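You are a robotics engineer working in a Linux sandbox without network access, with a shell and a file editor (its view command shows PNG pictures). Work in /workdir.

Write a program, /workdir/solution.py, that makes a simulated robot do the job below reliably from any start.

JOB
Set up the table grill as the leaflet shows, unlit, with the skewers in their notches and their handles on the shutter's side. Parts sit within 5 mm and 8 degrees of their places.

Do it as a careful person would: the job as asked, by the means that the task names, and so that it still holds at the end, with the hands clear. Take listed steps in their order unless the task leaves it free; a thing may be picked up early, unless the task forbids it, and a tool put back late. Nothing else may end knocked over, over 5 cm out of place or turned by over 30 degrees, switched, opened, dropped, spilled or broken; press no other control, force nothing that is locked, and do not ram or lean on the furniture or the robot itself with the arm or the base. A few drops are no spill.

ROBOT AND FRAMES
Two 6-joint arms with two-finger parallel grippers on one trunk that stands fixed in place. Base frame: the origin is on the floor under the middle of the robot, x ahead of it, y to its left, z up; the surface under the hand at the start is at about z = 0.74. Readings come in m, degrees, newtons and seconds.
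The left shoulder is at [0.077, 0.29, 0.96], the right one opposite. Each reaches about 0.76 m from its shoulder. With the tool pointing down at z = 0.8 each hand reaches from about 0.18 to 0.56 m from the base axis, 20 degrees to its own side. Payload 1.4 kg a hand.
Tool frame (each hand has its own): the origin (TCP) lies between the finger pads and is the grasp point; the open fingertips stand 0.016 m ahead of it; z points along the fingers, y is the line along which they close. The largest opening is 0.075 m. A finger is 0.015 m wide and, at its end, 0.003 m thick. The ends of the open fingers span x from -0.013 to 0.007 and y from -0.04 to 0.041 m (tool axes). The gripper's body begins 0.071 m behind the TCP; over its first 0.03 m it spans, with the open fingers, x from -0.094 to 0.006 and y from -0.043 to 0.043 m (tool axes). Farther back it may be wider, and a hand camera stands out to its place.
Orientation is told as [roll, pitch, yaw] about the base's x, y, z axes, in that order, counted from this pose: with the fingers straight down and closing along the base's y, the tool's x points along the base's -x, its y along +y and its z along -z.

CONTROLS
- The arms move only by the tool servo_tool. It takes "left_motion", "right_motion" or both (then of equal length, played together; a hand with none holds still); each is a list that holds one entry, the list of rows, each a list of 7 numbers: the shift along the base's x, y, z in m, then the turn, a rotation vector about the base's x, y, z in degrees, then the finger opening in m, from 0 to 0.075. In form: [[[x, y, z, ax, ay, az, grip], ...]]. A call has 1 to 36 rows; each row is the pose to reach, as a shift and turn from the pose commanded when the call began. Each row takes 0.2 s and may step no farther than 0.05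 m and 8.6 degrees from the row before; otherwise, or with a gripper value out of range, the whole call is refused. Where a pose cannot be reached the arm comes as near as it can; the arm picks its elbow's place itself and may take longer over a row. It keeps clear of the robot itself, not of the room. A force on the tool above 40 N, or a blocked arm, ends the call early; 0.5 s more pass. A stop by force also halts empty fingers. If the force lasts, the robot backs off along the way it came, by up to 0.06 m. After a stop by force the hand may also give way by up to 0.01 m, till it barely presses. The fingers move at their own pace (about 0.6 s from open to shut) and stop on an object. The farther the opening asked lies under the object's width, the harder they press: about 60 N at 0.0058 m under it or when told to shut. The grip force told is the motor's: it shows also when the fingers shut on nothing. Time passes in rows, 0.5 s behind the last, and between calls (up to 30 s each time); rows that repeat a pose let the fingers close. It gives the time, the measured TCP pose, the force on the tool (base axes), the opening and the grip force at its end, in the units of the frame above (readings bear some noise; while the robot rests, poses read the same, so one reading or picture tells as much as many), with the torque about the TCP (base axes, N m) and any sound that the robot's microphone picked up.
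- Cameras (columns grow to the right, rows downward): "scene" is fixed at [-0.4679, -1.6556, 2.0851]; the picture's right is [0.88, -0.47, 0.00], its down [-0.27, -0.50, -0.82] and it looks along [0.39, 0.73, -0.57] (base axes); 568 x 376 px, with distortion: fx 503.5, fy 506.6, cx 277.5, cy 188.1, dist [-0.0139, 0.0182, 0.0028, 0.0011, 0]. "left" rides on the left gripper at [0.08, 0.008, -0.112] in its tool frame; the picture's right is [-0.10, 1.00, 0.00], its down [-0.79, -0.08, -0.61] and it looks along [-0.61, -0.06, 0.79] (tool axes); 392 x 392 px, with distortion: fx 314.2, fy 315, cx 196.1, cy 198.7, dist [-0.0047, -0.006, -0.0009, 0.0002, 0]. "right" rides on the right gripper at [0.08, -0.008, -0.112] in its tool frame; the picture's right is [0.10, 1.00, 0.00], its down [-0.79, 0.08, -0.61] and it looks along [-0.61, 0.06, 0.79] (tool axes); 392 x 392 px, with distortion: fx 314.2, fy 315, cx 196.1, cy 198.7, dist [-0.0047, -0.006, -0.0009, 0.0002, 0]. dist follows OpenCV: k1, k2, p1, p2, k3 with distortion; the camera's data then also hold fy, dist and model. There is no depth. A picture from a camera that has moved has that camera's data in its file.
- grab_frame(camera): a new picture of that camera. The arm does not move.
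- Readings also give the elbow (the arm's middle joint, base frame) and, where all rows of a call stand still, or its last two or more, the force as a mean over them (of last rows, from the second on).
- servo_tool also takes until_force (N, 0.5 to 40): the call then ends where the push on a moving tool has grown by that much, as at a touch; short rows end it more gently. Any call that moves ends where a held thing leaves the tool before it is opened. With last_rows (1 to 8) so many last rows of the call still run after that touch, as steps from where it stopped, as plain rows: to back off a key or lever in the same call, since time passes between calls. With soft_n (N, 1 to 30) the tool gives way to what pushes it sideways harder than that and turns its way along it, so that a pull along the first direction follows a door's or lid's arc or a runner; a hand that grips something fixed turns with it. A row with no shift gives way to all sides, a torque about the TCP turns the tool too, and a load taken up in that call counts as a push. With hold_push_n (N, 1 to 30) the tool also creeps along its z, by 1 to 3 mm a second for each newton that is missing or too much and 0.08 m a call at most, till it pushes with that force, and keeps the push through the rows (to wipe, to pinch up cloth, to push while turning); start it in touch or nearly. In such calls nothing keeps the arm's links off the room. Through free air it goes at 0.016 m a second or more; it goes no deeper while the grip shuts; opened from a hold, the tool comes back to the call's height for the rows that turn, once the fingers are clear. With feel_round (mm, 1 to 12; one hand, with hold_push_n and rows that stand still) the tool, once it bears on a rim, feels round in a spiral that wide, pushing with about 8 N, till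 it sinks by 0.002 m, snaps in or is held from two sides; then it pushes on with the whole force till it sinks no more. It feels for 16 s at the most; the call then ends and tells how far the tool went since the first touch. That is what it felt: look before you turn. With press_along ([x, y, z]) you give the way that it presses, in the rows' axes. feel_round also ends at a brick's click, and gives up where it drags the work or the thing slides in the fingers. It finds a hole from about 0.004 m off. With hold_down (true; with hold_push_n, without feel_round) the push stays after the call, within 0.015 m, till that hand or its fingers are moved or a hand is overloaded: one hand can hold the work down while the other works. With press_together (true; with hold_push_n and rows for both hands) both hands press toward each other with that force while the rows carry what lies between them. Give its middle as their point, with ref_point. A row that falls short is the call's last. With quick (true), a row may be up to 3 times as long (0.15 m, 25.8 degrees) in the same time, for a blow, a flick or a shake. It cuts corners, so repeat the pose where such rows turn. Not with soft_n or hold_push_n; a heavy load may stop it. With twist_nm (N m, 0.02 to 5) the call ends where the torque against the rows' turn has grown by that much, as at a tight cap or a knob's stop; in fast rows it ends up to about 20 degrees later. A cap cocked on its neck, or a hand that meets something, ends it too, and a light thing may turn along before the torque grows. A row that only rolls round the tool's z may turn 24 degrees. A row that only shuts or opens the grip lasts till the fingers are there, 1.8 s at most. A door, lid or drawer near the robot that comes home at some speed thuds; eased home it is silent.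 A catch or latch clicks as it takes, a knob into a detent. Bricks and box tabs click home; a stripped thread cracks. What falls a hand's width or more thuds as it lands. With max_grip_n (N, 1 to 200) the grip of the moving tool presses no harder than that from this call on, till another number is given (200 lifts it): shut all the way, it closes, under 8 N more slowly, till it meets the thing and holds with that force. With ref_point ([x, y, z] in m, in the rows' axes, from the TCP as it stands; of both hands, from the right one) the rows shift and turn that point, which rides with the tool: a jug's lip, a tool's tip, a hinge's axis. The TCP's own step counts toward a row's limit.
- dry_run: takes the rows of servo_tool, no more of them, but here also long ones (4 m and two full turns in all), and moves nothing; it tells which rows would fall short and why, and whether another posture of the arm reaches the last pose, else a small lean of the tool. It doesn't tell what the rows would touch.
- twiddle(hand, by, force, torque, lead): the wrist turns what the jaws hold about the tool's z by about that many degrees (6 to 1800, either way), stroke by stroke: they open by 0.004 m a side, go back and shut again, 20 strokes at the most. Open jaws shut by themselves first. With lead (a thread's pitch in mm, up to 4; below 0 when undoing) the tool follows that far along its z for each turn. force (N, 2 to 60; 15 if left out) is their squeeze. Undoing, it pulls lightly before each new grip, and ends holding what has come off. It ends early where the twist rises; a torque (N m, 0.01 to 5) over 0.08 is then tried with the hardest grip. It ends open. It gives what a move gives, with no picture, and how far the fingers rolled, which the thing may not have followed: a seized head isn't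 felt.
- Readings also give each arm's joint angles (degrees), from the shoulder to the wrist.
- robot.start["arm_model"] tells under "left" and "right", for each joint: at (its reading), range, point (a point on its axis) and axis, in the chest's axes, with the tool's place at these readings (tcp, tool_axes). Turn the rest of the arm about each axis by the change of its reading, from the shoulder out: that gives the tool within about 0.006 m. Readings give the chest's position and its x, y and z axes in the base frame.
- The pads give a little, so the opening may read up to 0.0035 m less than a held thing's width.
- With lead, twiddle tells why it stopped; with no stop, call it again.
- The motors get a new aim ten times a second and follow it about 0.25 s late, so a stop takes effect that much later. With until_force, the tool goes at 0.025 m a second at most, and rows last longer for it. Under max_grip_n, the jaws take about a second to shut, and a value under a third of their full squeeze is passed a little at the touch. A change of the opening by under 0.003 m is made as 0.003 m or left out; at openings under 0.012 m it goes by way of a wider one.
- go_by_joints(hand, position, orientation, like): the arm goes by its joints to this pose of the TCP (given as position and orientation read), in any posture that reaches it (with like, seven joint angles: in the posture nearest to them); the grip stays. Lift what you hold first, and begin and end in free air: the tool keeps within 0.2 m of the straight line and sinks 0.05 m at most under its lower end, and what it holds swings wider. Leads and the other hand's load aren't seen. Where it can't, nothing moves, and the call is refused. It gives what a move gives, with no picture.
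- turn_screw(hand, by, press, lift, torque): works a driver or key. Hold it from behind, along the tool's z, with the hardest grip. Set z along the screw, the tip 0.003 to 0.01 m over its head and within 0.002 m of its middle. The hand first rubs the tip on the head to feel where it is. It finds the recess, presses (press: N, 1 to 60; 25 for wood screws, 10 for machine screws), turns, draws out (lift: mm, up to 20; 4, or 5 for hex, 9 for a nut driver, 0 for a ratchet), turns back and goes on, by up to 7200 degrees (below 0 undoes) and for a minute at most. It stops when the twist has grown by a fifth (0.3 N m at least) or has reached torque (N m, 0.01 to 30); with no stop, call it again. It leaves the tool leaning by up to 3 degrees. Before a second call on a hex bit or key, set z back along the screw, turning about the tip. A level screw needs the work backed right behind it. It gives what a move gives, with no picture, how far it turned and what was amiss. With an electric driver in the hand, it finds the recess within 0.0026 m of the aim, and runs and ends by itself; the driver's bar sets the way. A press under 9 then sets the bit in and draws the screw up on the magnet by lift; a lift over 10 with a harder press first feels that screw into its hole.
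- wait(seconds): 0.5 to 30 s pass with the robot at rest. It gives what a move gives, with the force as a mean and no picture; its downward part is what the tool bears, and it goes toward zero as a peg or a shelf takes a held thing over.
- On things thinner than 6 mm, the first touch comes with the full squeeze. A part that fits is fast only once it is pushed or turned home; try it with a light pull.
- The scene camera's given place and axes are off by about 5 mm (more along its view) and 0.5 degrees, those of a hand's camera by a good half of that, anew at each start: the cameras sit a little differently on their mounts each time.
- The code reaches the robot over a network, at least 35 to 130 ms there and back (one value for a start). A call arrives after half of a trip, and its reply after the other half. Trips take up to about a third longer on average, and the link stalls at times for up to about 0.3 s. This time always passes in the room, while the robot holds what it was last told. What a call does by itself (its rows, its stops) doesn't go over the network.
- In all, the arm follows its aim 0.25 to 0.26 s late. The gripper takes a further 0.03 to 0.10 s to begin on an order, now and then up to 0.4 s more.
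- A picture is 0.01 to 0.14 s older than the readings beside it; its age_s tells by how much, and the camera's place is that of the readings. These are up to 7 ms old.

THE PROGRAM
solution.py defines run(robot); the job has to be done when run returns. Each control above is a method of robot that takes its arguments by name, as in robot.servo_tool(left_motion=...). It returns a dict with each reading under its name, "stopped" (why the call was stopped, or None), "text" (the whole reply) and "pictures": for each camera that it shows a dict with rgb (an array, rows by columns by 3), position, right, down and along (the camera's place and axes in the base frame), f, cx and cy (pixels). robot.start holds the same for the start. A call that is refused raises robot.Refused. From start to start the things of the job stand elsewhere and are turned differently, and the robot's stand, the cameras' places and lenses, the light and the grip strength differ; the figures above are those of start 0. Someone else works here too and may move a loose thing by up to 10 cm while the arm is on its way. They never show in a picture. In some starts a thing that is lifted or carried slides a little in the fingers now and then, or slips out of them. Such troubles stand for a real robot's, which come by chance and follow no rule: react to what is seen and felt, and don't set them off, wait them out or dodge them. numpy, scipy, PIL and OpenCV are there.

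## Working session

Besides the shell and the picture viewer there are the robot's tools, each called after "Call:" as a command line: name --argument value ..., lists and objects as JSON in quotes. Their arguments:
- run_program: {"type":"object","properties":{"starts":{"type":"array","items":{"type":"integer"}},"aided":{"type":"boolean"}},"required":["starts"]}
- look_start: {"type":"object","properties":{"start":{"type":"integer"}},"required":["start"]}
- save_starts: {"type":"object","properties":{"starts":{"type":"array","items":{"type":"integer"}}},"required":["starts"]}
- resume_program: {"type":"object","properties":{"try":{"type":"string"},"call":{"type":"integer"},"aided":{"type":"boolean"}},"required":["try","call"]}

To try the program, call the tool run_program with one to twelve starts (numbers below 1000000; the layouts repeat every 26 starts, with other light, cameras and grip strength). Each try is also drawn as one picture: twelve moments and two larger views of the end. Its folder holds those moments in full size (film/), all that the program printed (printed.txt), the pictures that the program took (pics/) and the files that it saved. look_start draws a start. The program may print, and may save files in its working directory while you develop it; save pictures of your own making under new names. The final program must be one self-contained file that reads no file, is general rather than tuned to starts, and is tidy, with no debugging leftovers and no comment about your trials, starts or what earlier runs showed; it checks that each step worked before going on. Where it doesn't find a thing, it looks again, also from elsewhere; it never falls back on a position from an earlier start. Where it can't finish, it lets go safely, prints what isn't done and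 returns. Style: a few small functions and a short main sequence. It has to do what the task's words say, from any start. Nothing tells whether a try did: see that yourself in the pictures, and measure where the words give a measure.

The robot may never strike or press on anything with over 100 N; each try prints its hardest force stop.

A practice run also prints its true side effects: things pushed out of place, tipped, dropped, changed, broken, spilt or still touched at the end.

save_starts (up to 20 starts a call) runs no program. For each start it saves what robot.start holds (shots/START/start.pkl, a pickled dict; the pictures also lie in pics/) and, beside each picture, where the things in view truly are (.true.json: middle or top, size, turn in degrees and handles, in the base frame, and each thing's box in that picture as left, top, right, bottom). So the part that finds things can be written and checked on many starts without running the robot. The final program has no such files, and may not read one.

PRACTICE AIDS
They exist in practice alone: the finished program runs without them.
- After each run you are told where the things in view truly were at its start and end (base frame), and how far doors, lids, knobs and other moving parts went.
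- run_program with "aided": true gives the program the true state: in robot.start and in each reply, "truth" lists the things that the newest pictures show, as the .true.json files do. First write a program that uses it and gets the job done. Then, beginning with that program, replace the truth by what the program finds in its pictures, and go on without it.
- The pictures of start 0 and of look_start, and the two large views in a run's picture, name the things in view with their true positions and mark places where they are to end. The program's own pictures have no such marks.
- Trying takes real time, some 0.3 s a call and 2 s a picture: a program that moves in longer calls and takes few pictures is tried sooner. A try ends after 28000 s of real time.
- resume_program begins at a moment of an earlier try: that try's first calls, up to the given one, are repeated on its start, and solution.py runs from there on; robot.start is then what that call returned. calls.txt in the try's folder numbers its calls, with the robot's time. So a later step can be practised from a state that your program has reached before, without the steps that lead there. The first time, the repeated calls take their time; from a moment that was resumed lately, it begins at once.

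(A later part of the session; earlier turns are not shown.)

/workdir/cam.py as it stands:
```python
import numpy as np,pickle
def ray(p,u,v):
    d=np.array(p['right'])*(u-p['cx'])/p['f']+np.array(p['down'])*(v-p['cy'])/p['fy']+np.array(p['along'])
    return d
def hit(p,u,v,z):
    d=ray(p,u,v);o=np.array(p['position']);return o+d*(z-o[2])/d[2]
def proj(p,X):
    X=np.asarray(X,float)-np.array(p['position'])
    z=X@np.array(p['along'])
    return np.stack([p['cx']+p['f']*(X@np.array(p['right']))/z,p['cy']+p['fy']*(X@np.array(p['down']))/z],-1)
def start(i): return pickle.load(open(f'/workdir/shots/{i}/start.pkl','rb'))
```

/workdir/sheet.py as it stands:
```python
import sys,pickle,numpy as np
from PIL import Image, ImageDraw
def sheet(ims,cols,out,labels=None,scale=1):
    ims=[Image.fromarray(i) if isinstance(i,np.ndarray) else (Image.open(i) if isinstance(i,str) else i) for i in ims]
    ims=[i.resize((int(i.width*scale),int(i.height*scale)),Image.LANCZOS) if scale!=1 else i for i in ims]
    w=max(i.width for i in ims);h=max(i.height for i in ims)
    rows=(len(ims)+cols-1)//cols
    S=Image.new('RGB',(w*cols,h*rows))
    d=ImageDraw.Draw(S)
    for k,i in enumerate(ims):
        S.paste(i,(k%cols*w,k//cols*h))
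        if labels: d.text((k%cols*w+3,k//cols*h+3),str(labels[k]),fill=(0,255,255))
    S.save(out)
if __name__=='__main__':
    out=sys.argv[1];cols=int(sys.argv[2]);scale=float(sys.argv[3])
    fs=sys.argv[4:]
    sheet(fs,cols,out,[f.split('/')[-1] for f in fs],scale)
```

View /workdir/view/a.png

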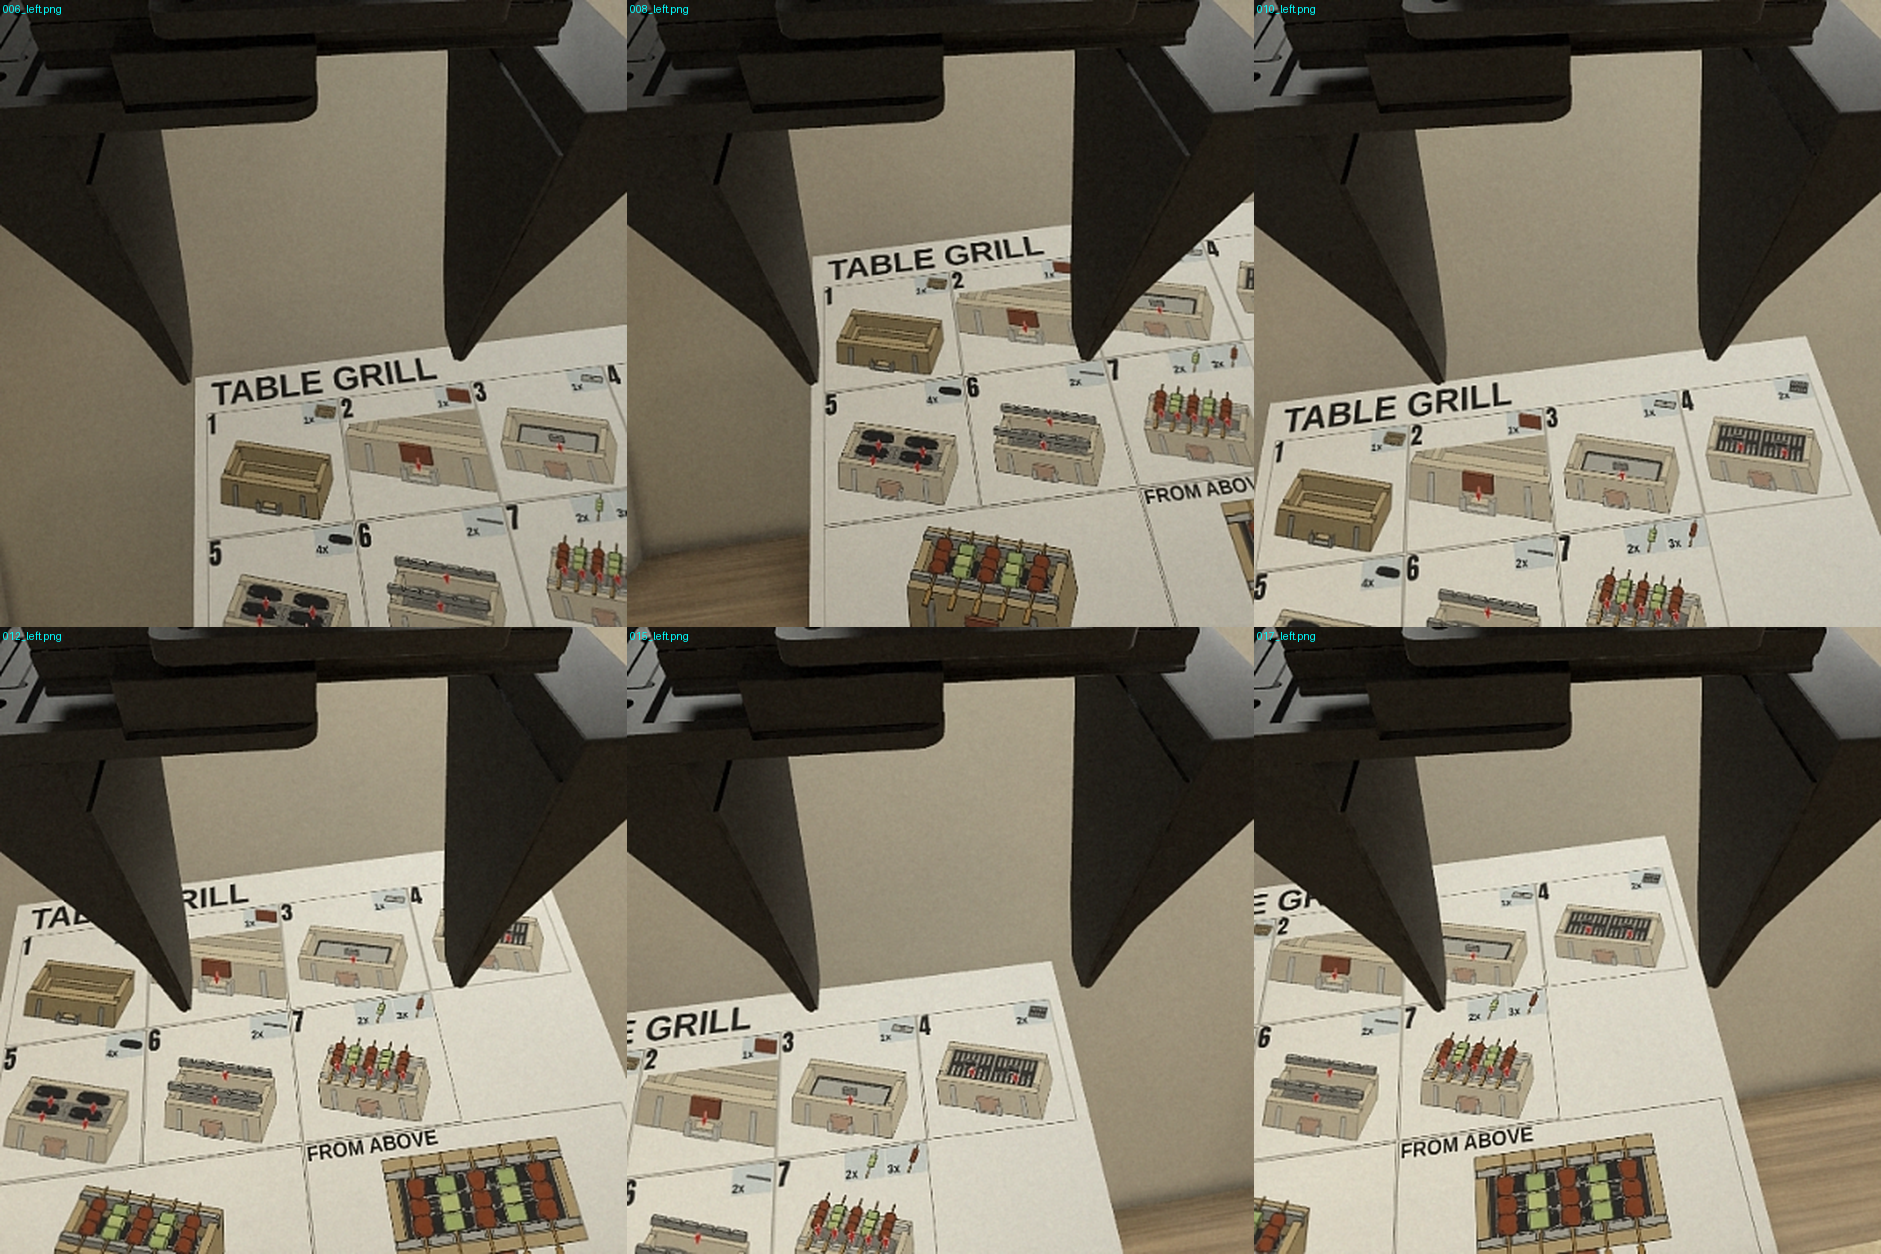

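View /workdir/view/b.png

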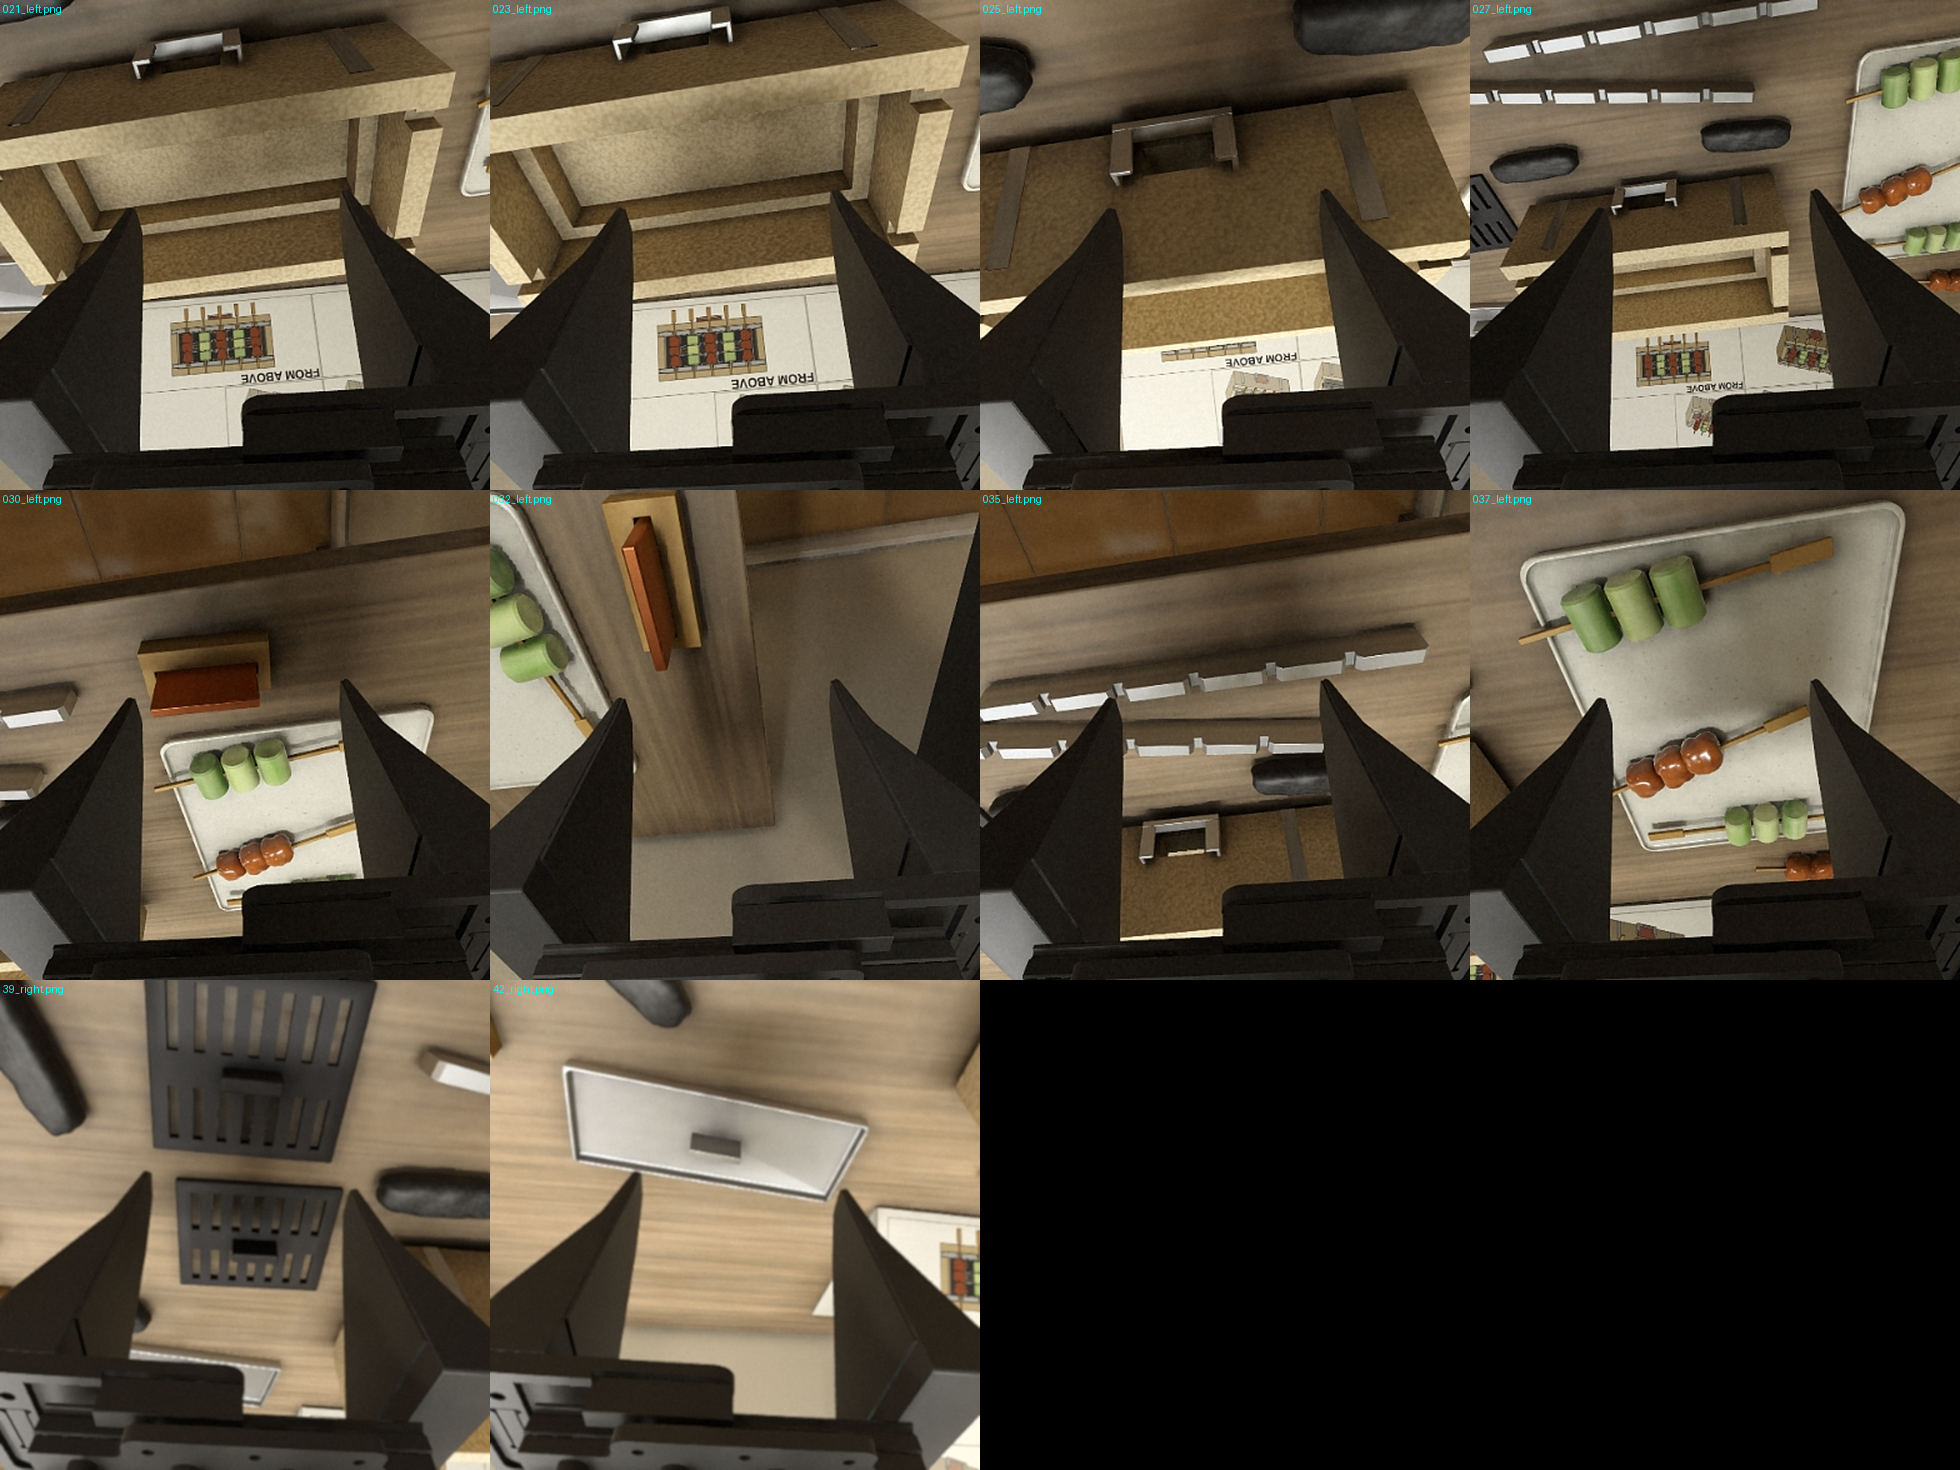

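```bash
cd /workdir; cat > kin.py <<'E'
import numpy as np
from scipy.spatial.transform import Rotation as Rot
R0=np.diag([-1.,1,-1])
def ori(r=0,p=0,y=0): return Rot.from_euler('xyz',[r,p,y],degrees=True).as_matrix()@R0
def rv(v): return Rot.from_rotvec(v).as_matrix()
UP,FORE,BEND,LINK,TZ,TX=0.264,0.25224,np.radians(13.76),0.0739,0.1663,0.0441
def fk(side,q,full=False):
    """q: 6 joint angles in radians (canonical: azimuth ccw, shoulder, elbow, wrist pitch, wrist side, roll)"""
    s=1 if side=='left' else -1
    p=np.array([0.06,0.3*s,0.96]);R=rv([0,0,q[0]]);pts=[p];ax=[R[:,2]]
    p=p+R@[0.02,0,0];R=R@rv([0,q[1],0]);pts.append(p);ax.append(R[:,1])
    p=p+R@[0,0,UP];R=R@rv([0,q[2],0]);pts.append(p);ax.append(R[:,1])
    p=p+R@[-0.06,0,0.245];R=R@rv([0,q[3],0]);pts.append(p);ax.append(R[:,1])
    p=p+R@[0,0,LINK];R=R@rv([q[4],0,0]);pts.append(p);ax.append(R[:,0])
    R=R@rv([0,0,q[5]]);pts.append(p);ax.append(R[:,2])
    p=p+R@[TX,0,TZ]
    return (p,R,np.array(pts),np.array(ax)) if full else (p,R)
LO=np.radians([-140,-88,2,-88,-88,-118]);HI=np.radians([140,118,175,88,88,118])
def ik(side,p,R):
    s=1 if side=='left' else -1
    W=p-R@[TX,0,TZ]-[0.06,0.3*s,0.96]
    a=np.arctan2(W[1],W[0]);M=rv([0,0,-a])@R
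    pitch=np.arctan2(M[0,2],M[2,2])%(2*np.pi);q4=-np.arcsin(M[1,2]);q5=np.arctan2(M[1,0],M[1,1])
    r=np.hypot(W[0],W[1])-0.02-LINK*np.sin(pitch);h=W[2]-LINK*np.cos(pitch)
    d=np.hypot(r,h);c=(d*d-UP**2-FORE**2)/(2*UP*FORE)
    if abs(c)>1:return None
    e=np.arccos(c);q1=np.arctan2(r,h)-np.arctan2(FORE*np.sin(e),UP+FORE*c)
    return np.array([a,q1,e+BEND,pitch-q1-e-BEND,q4,q5])
def ok(side,p,R,m=3):
    q=ik(side,np.array(p,float),R)
    return q is not None and (q>LO+np.radians(m)).all() and (q<HI-np.radians(m)).all() and q[2]>BEND+np.radians(12)
E
python3 -c "
from kin import *
from cam import *
np.set_printoptions(precision=2,suppress=True,linewidth=150)
for i in (0,1,14,22):
  s=start(i)
  for side in ('left','right'):
    p=np.array(s[side+'_position']);R=ori(*s[side+'_orientation'])
    q=ik(side,p,R);print(side,np.degrees(q),s['arm_model'][side]['at'],(fk(side,q)[0]-p)*1e3)
    c=s['pictures'][side]
    print('   cam',R.T@(c['position']-p)*1e3, (R.T@np.array([c['right'],c['down'],c['along']]).T).T.round(3).tolist())
from sheet import *
ims=[]
for i,b in ((15,(150,0,340,170)),(5,(130,20,320,190)),(11,(160,0,350,170)),(10,(270,60,460,230)),(1,(0,0,190,170)),(16,(60,60,250,230))):
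  im=Image.fromarray(start(i)['pictures']['scene']['rgb']).crop(b).point(lambda v:255*(v/255)**0.6);ims.append(im)
sheet(ims,3,'view/a.png',None,3)
"
```

```text
left [-29.76  13.64  86.3   79.99   0.31 -29.56] [29.75, 13.63, 0.0, 86.29, 79.99, 89.67, 29.54] [-0.  0.  0.]
   cam [  80.53    8.33 -111.7 ] [[-0.097, 0.995, -0.001], [-0.787, -0.077, -0.612], [-0.61, -0.059, 0.791]]
right [30.5  14.83 84.79 80.01 -0.25 30.2 ] [30.48, 14.79, 0.0, 84.76, 80.08, 89.75, 30.24] [-0. -0.  0.]
   cam [  80.16   -8.1  -111.94] [[0.096, 0.995, -0.001], [-0.787, 0.075, -0.612], [-0.609, 0.06, 0.791]]
left [31.24  4.78 89.81 85.16 -0.43 30.94] [-31.24, 4.82, 0.0, 89.77, 85.15, 90.4, -30.99] [-0. -0.  0.]
   cam [  79.97    7.49 -111.54] [[-0.098, 0.995, -0.0], [-0.786, -0.077, -0.613], [-0.61, -0.06, 0.79]]
right [25.46  6.15 95.19 78.53 -0.27 25.16] [25.45, 6.11, 0.0, 95.15, 78.61, 89.74, 25.22] [-0. -0.  0.]
   cam [  79.84   -7.49 -112.14] [[0.097, 0.995, -0.0], [-0.786, 0.077, -0.613], [-0.61, 0.06, 0.79]]
left [78.56  1.59 92.85 85.62 -0.29 78.36] [-78.61, 1.59, 0.0, 92.79, 85.73, 90.3, -78.37] [-0. -0.  0.]
   cam [  80.86    7.88 -112.08] [[-0.097, 0.995, 0.0], [-0.788, -0.077, -0.611], [-0.608, -0.06, 0.791]]
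right [ 0.03 27.05 92.8  59.75  0.4  -0.17] [0.0, 27.05, 0.0, 92.78, 59.74, 90.35, -0.23] [0. 0. 0.]
   cam [  79.75   -8.3  -111.7 ] [[0.097, 0.995, -0.001], [-0.787, 0.076, -0.612], [-0.609, 0.061, 0.791]]
left [59.55  2.95 89.29 87.44 -0.43 59.25] [-59.58, 2.98, 0.0, 89.25, 87.48, 90.42, -59.27] [-0. -0.  0.]
   cam [  79.55    8.19 -111.46] [[-0.098, 0.995, 0.002], [-0.788, -0.076, -0.611], [-0.608, -0.062, 0.791]]
right [50.7  31.43 61.24 87.5   0.27 50.4 ] [50.7, 31.49, 0.0, 61.12, 87.57, 90.28, 50.45] [-0. -0.  0.]
   cam [  80.04   -7.47 -111.9 ] [[0.097, 0.995, 0.002], [-0.788, 0.077, -0.611], [-0.609, 0.058, 0.791]]
```

View /workdir/view/a.png

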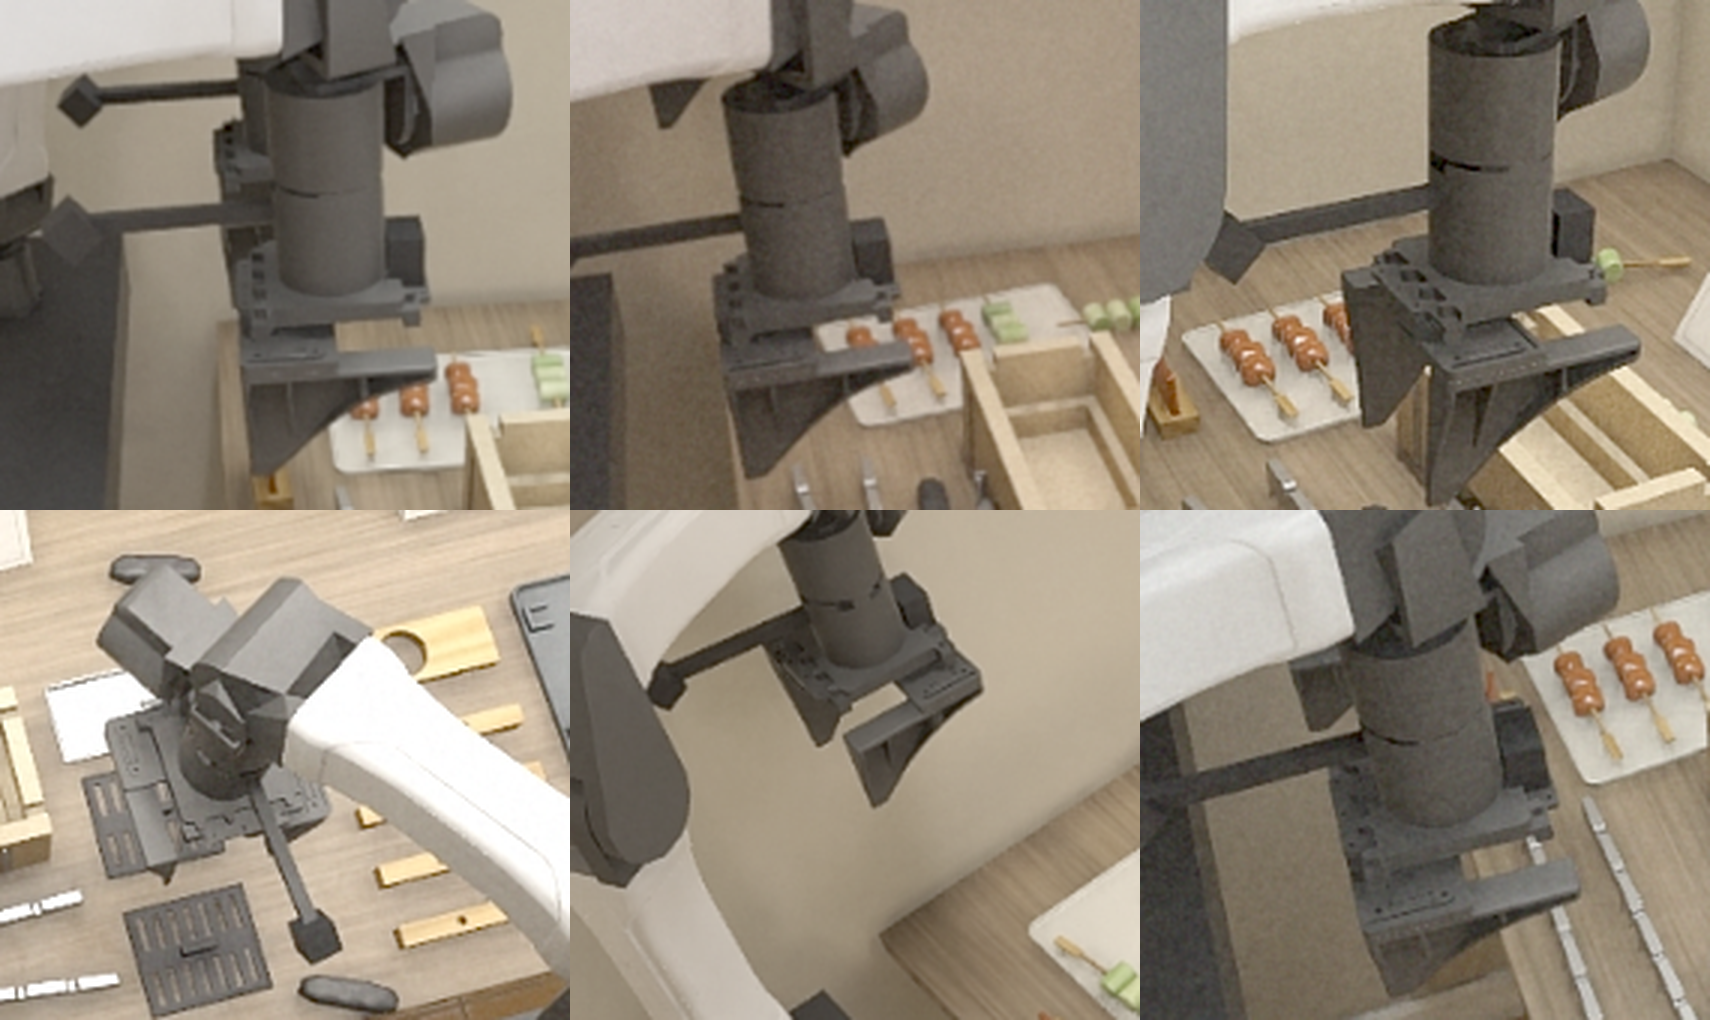

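```bash
cd /workdir; cat kin.py > lib0.py; cat >> lib0.py <<'E'
import pickle
class Arm:
    def __init__(s,robot,side,log):
        s.robot,s.side,s.log=robot,side,log
        s.read(robot.start);s.grip=0.075
    def read(s,r):
        s.r=r
        s.p=np.array(r[s.side+'_position']);s.R=ori(*r[s.side+'_orientation'])
        s.F=np.array(r[s.side+'_force']);s.w=r[s.side+'_gripper_width']
    def play(s,poses,**kw):
        rows=[[*map(float,p-s.p),*map(float,Rot.from_matrix(R@s.R.T).as_rotvec(degrees=True)),float(s.grip)] for p,R in poses]
        r=s.robot.servo_tool(**{s.side+'_motion':[rows]},**kw)
        s.read(r);p,R=poses[-1]
        print(s.side,'cmd',p.round(4),'err',((s.p-p)*1000).round(1),Rot.from_matrix(s.R@R.T).as_rotvec(degrees=True).round(1),'F',s.F,'w',s.w,r['stopped'],r['clock'],r['text'][:r['text'].find('clock')].strip())
        return r
    def line(s,p=None,R=None,grip=None,step=0.04,turn=7,hold=0,**kw):
        p=s.p if p is None else np.array(p,float);R=s.R if R is None else R
        if grip is not None:s.grip=grip
        d=p-s.p;w=Rot.from_matrix(R@s.R.T).as_rotvec()
        n=int(max(1,np.ceil(np.linalg.norm(d)/step),np.ceil(np.degrees(np.linalg.norm(w))/turn)))
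        return s.play([(s.p+d*k/n,rv(w*k/n)@s.R) for k in list(range(1,n+1))+[n]*hold],**kw)
    def go(s,p,R,grip=None):
        if grip is not None:s.grip=grip
        a=ik(s.side,s.p,s.R);b=ik(s.side,np.array(p,float),R)
        for n in range(1,60):
            P=[fk(s.side,a+(b-a)*k/n) for k in range(n+1)]
            if all(np.linalg.norm(u[0]-v[0])<0.04 and Rot.from_matrix(u[1]@v[1].T).magnitude()<0.13 for u,v in zip(P,P[1:])):break
        P=P[1:]
        while P:
            r=s.play(P[:30]);P=P[30:]
        return r
    def look(s,tag=''):
        r=s.robot.grab_frame(camera=s.side)
        s.log.append(dict(tag=tag,side=s.side,read={k:v for k,v in s.r.items() if k not in('text','pictures','truth')},pic=r['pictures'][s.side],truth=r.get('truth')))
        return r
def view(side,X,dist,yaw,tilt,roll=0):
    R=rv([0,0,np.radians(yaw)])@rv([0,-np.radians(tilt),0])@rv([np.radians(roll),0,0])@R0
    d=np.array([-np.sin(np.radians(22)),0,np.cos(np.radians(22))])
    return np.array(X)-R@(d*dist+[0.08,0,-0.112]),R
E
cat lib0.py > solution.py; cat >> solution.py <<'E'
def tour(A,X,n,rng,tag,dist=(0.2,0.34),zmin=0.89,yaws=(-110,110),spread=(0.02,0.06,0),xmax=0.58):
    V=[]
    for _ in range(5000):
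        if len(V)==n:break
        p,R=view(A.side,np.array(X)+rng.uniform(-1,1,3)*spread,rng.uniform(*dist),rng.uniform(*yaws),rng.uniform(-25,35),rng.uniform(-25,25))
        cam=p+R@[0.08,0,-0.112];tail=p+R@[-0.095,0,-0.05]
        if ok(A.side,p,R,6) and min(p[2],cam[2]-0.02,tail[2]-0.01)>zmin and max(p[0],tail[0]-0.04)<xmax and min(p[0],cam[0])>0.17: V.append((p,R))
    q=ik(A.side,A.p,A.R)
    while V:
        k=int(np.argmin([np.abs(ik(A.side,*v)-q).sum() for v in V]));v=V.pop(k);q=ik(A.side,*v)
        A.go(*v);A.look(tag)
def run(robot):
    log=[];rng=np.random.default_rng(0)
    L=Arm(robot,'left',log);Rr=Arm(robot,'right',log)
    G=np.array([0.46,0.113,0.80])
    Rr.go([0.3,-0.35,1.0],ori())
    tour(L,G,40,rng,'grill')
    L.go([0.3,0.3,1.0],ori())
    tour(L,[0.44,0.41,0.75],8,rng,'skewers',(0.18,0.25),0.80,spread=(0.05,0.01,0))
    tour(L,[0.251,0.405,0.76],6,rng,'shutter',(0.17,0.22),0.82,spread=(0,0,0))
    L.go([0.3,0.3,1.0],ori())
    tour(L,[0.28,0.14,0.76],6,rng,'rails',(0.2,0.26),0.86)
    L.go([0.3,0.45,1.0],ori())
    tour(Rr,G,30,rng,'grill')
    Rr.go([0.3,-0.2,1.0],ori())
    tour(Rr,[0.281,-0.107,0.75],6,rng,'grate',(0.18,0.24),0.80,spread=(0,0,0))
    tour(Rr,[0.42,-0.222,0.75],5,rng,'coal',(0.17,0.22),0.80,spread=(0,0,0))
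    tour(Rr,[0.569,-0.15,0.75],6,rng,'pan',(0.2,0.26),0.84,spread=(0,0,0))
    pickle.dump(log,open('log.pkl','wb'))
E
```

```text
(no output)
```

Call:
run_program --starts '[19]' --aided true

```text
start 19: the program ran to its end; ended at 207 s after 219 calls; force stops 0; side effects: none; picture: runs/005_start19/film.png
truly, at the start (base frame, m): ash pan middle [0.569, -0.15, 0.752], turned 91.0 degrees; fire grate middle [0.281, -0.107, 0.752], turned -98.0 degrees; fire grate middle [0.46, -0.098, 0.752], turned -88.0 degrees; charcoal stick middle [0.299, -0.228, 0.751], turned 135.0 degrees; charcoal stick middle [0.42, -0.222, 0.751], turned -28.0 degrees; charcoal stick middle [0.333, 0.202, 0.751], turned -87.0 degrees; charcoal stick middle [0.356, 0.022, 0.751], turned -84.0 degrees; vent shutter middle [0.251, 0.405, 0.766], turned -87.0 degrees; skewer rail middle [0.234, 0.175, 0.752], turned 78.0 degrees; skewer rail middle [0.296, 0.113, 0.752], turned -90.0 degrees; chicken skewer middle [0.342, 0.412, 0.754], turned -3.0 degrees; leek skewer middle [0.581, 0.17, 0.75], turned -8.0 degrees; chicken skewer middle [0.39, 0.41, 0.754], turned -3.0 degrees; leek skewer middle [0.475, 0.427, 0.754], turned -159.0 degrees; chicken skewer middle [0.615, 0.352, 0.75], turned -180.0 degrees; clay table grill middle [0.46, 0.113, 0.79], turned -90.0 degrees
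truly, at the end (base frame, m): ash pan middle [0.569, -0.15, 0.752], turned 91.0 degrees; fire grate middle [0.333, -0.11, 0.752], turned -97.0 degrees; fire grate middle [0.46, -0.098, 0.752], turned -88.0 degrees; charcoal stick middle [0.299, -0.228, 0.751], turned 135.0 degrees; charcoal stick middle [0.42, -0.222, 0.751], turned -28.0 degrees; charcoal stick middle [0.333, 0.202, 0.751], turned -87.0 degrees; charcoal stick middle [0.356, 0.022, 0.751], turned -84.0 degrees; skewer rail middle [0.234, 0.175, 0.752], turned 78.0 degrees; skewer rail middle [0.296, 0.113, 0.752], turned -90.0 degrees; chicken skewer middle [0.342, 0.412, 0.754], turned -3.0 degrees; chicken skewer middle [0.39, 0.41, 0.754], turned -3.0 degrees; leek skewer middle [0.475, 0.427, 0.754], turned -159.0 degrees; chicken skewer middle [0.615, 0.352, 0.75], turned -180.0 degrees; cup shelf middle [0.506, -0.379, 0.748], turned 0.0 degrees; drilled slat middle [0.424, -0.379, 0.75], turned 0.0 degrees; drilled slat middle [0.368, -0.379, 0.75], turned 0.0 degrees
 0.6] [ 0.3  0.3 -0.4] F [-0.1  1.2 -0.1] w 0.075 None 157.5 
right cmd [0.3891 0.0502 0.9038] err [-0.4  0.6  1.4] [-0.1 -0.3  0.4] F [-0.4  0.2  1.4] w 0.075 None 158.8 
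right cmd [0.367  0.0362 0.9195] err [ 0.5 -0.5 -1.3] [ 0.2  0.3 -0.4] F [1.5 2.8 0. ] w 0.075 None 159.8 
right cmd [0.3853 0.0645 0.9635] err [0.8 0.8 1.7] [ 0.4  0.5 -0.1] F [-2.8 -5.7 -1.4] w 0.075 None 163.7 
right cmd [0.444  0.0929 0.8978] err [-0.5 -3.4 -0.3] [-0.5 -0.6  0.1] F [-5.2 -5.3 -0.7] w 0.075 None 165.2 
right cmd [ 0.3 -0.2  1. ] err [ 2.6  3.6 -0.5] [ 0.3 -0.2  0.4] F [3.7 1.3 1.6] w 0.075 None 168.9 
right cmd [ 0.2886 -0.0738  0.8098] err [-1.3 -0.7 -0.7] [-0.1  0.1 -0.1] F [-2.3 -3.2  0.4] w 0.075 None 170.9 
right cmd [ 0.319  -0.1054  0.8235] err [ 0.3 -1.2  1.8] [-0.2 -0.8 -0.3] F [ 1.6  0.3 -0.3] w 0.075 None 173.0 
right cmd [ 0.2733 -0.0784  0.8159] err [-1.9  0.7 -0.3] [-0.7  0.7 -0.4] F [ 0.5  0.5 -0.3] w 0.075 None 175.5 
right cmd [ 0.2751 -0.1174  0.8122] err [ 0.2 -0.2 -0.2] [-0.2 -0.6  0. ] F [ 1.6  2.4 -0.4] w 0.075 None 177.5 
right cmd [ 0.2821 -0.1316  0.8171] err [2.3 0.7 0.3] [-0.  -0.7  0.3] F [-2.4  0.1  0.2] w 0.075 None 179.0 
right cmd [ 0.257  -0.1053  0.8538] err [-2.   0.2 -0.3] [ 0.4 -0.4 -0.2] F [-0.7 -0.9 -0.7] w 0.075 None 183.1 
right cmd [ 0.3934 -0.1913  0.8119] err [-1.2  0.3  1.2] [ 0.4  0.1 -0.2] F [-2.8 -1.7  0.7] w 0.075 None 185.0 
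right cmd [ 0.4082 -0.2427  0.823 ] err [ 1.1 -1.4 -1.5] [-0.7  0.1  0.3] F [ 2.6 -0.7 -0.7] w 0.075 None 188.3 
right cmd [ 0.3823 -0.2422  0.8297] err [-0.8  0.6 -0.2] [ 0.1  0.2 -0.2] F [ 2.6 -0.2 -0.9] w 0.075 None 189.6 
right cmd [ 0.4327 -0.2056  0.8069] err [0.9 1.6 1. ] [ 0.5 -0.4  0.2] F [-3.1 -1.3  0.2] w 0.075 None 192.2 
right cmd [ 0.446  -0.2244  0.8093] err [ 2.4 -0.6  0.8] [-0.8 -0.5 -0.4] F [-5.9 -0.4  0.5] w 0.075 None 194.9 
right cmd [ 0.5484 -0.1423  0.8407] err [-3.  -0.1 -3.2] [0.6 0.7 0.9] F [-3.1 -1.5 -1. ] w 0.075 None 196.8 
right cmd [ 0.5448 -0.1812  0.872 ] err [-0.3 -0.5 -0.6] [-0.7 -0.1 -0.4] F [ 5.3 -0.2  0.4] w 0.075 None 198.3 
right cmd [ 0.5292 -0.1791  0.8536] err [0.  0.8 2.2] [ 0.6  0.6 -0.3] F [ 6.4  0.7 -0.4] w 0.075 None 200.6 
right cmd [ 0.5319 -0.2178  0.8427] err [ 1.3 -1.2  1.6] [-0.5 -0.1 -0.4] F [-4.7  0.6 -0.1] w 0.075 None 202.5 
right cmd [ 0.5526 -0.1788  0.8513] err [0.5 1.2 1.3] [ 0.5 -0.   0.3] F [-6.8 -2.9 -0.9] w 0.075 None 204.4 
right cmd [ 0.4979 -0.1604  0.8436] err [-1.4  0.1 -4.1] [0.2 0.8 0.5] F [ 4.1  2.1 -0.8] w 0.075 None 206.5
```

```bash
cd /workdir; python3 -c "
from sheet import *
L=pickle.load(open('runs/005_start19/log.pkl','rb'))
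print(len(L),L[0]['truth'])
sheet([l['pic']['rgb'] for l in L[:40:2]],5,'view/a.png',range(0,40,2),1)
sheet([l['pic']['rgb'] for l in L[40:60]],5,'view/b.png',range(40,60),1)
sheet([l['pic']['rgb'] for l in L[87:107]],5,'view/c.png',range(87,107),1)
"
```

```text
107 [{'name': 'ash pan', 'centre': [0.569, -0.15, 0.752], 'size': [0.2, 0.076, 0.024], 'yaw': 91.0, 'tilt': 0, 'foot_top_z': [0.74, 0.764]}, {'name': 'fire grate', 'centre': [0.281, -0.107, 0.752], 'size': [0.11, 0.097, 0.024], 'yaw': -98.0, 'tilt': 0, 'foot_top_z': [0.74, 0.764]}, {'name': 'fire grate', 'centre': [0.46, -0.098, 0.752], 'size': [0.11, 0.097, 0.024], 'yaw': -88.0, 'tilt': 0, 'foot_top_z': [0.74, 0.764]}, {'name': 'charcoal stick', 'centre': [0.299, -0.228, 0.751], 'size': [0.085, 0.025, 0.023], 'yaw': 135.0, 'tilt': 0, 'foot_top_z': [0.74, 0.763]}, {'name': 'charcoal stick', 'centre': [0.42, -0.222, 0.751], 'size': [0.085, 0.025, 0.023], 'yaw': -28.0, 'tilt': 0, 'foot_top_z': [0.74, 0.763]}, {'name': 'charcoal stick', 'centre': [0.333, 0.202, 0.751], 'size': [0.085, 0.025, 0.023], 'yaw': -87.0, 'tilt': 0, 'foot_top_z': [0.74, 0.763]}, {'name': 'charcoal stick', 'centre': [0.356, 0.022, 0.751], 'size': [0.085, 0.025, 0.023], 'yaw': -84.0, 'tilt': 0, 'foot_top_z': [0.74, 0.763]}, {'name': 'vent shutter', 'centre': [0.251, 0.405, 0.766], 'size': [0.056, 0.006, 0.045], 'yaw': -87.0, 'tilt': 0, 'foot_top_z': [0.744, 0.789]}, {'name': 'skewer rail', 'centre': [0.234, 0.175, 0.752], 'size': [0.26, 0.009, 0.024], 'yaw': 78.0, 'tilt': 0, 'foot_top_z': [0.74, 0.764]}, {'name': 'skewer rail', 'centre': [0.296, 0.113, 0.752], 'size': [0.26, 0.009, 0.024], 'yaw': -90.0, 'tilt': 0, 'foot_top_z': [0.74, 0.764]}, {'name': 'chicken skewer', 'centre': [0.342, 0.412, 0.754], 'size': [0.027, 0.166, 0.021], 'yaw': -3.0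, 'tilt': 0, 'foot_top_z': [0.744, 0.765]}, {'name': 'leek skewer', 'centre': [0.581, 0.17, 0.75], 'size': [0.027, 0.166, 0.021], 'yaw': -8.0, 'tilt': 0, 'foot_top_z': [0.74, 0.761]}, {'name': 'chicken skewer', 'centre': [0.39, 0.41, 0.754], 'size': [0.027, 0.166, 0.021], 'yaw': -3.0, 'tilt': 0, 'foot_top_z': [0.744, 0.765]}, {'name': 'leek skewer', 'centre': [0.475, 0.427, 0.754], 'size': [0.027, 0.166, 0.021], 'yaw': -159.0, 'tilt': 0, 'foot_top_z': [0.744, 0.765]}, {'name': 'chicken skewer', 'centre': [0.615, 0.352, 0.75], 'size': [0.027, 0.166, 0.021], 'yaw': -180.0, 'tilt': 0, 'foot_top_z': [0.74, 0.761]}, {'name': 'clay table grill', 'centre': [0.46, 0.113, 0.79], 'size': [0.26, 0.143, 0.1], 'yaw': -90.0, 'tilt': 0, 'foot_top_z': [0.74, 0.84]}]
```

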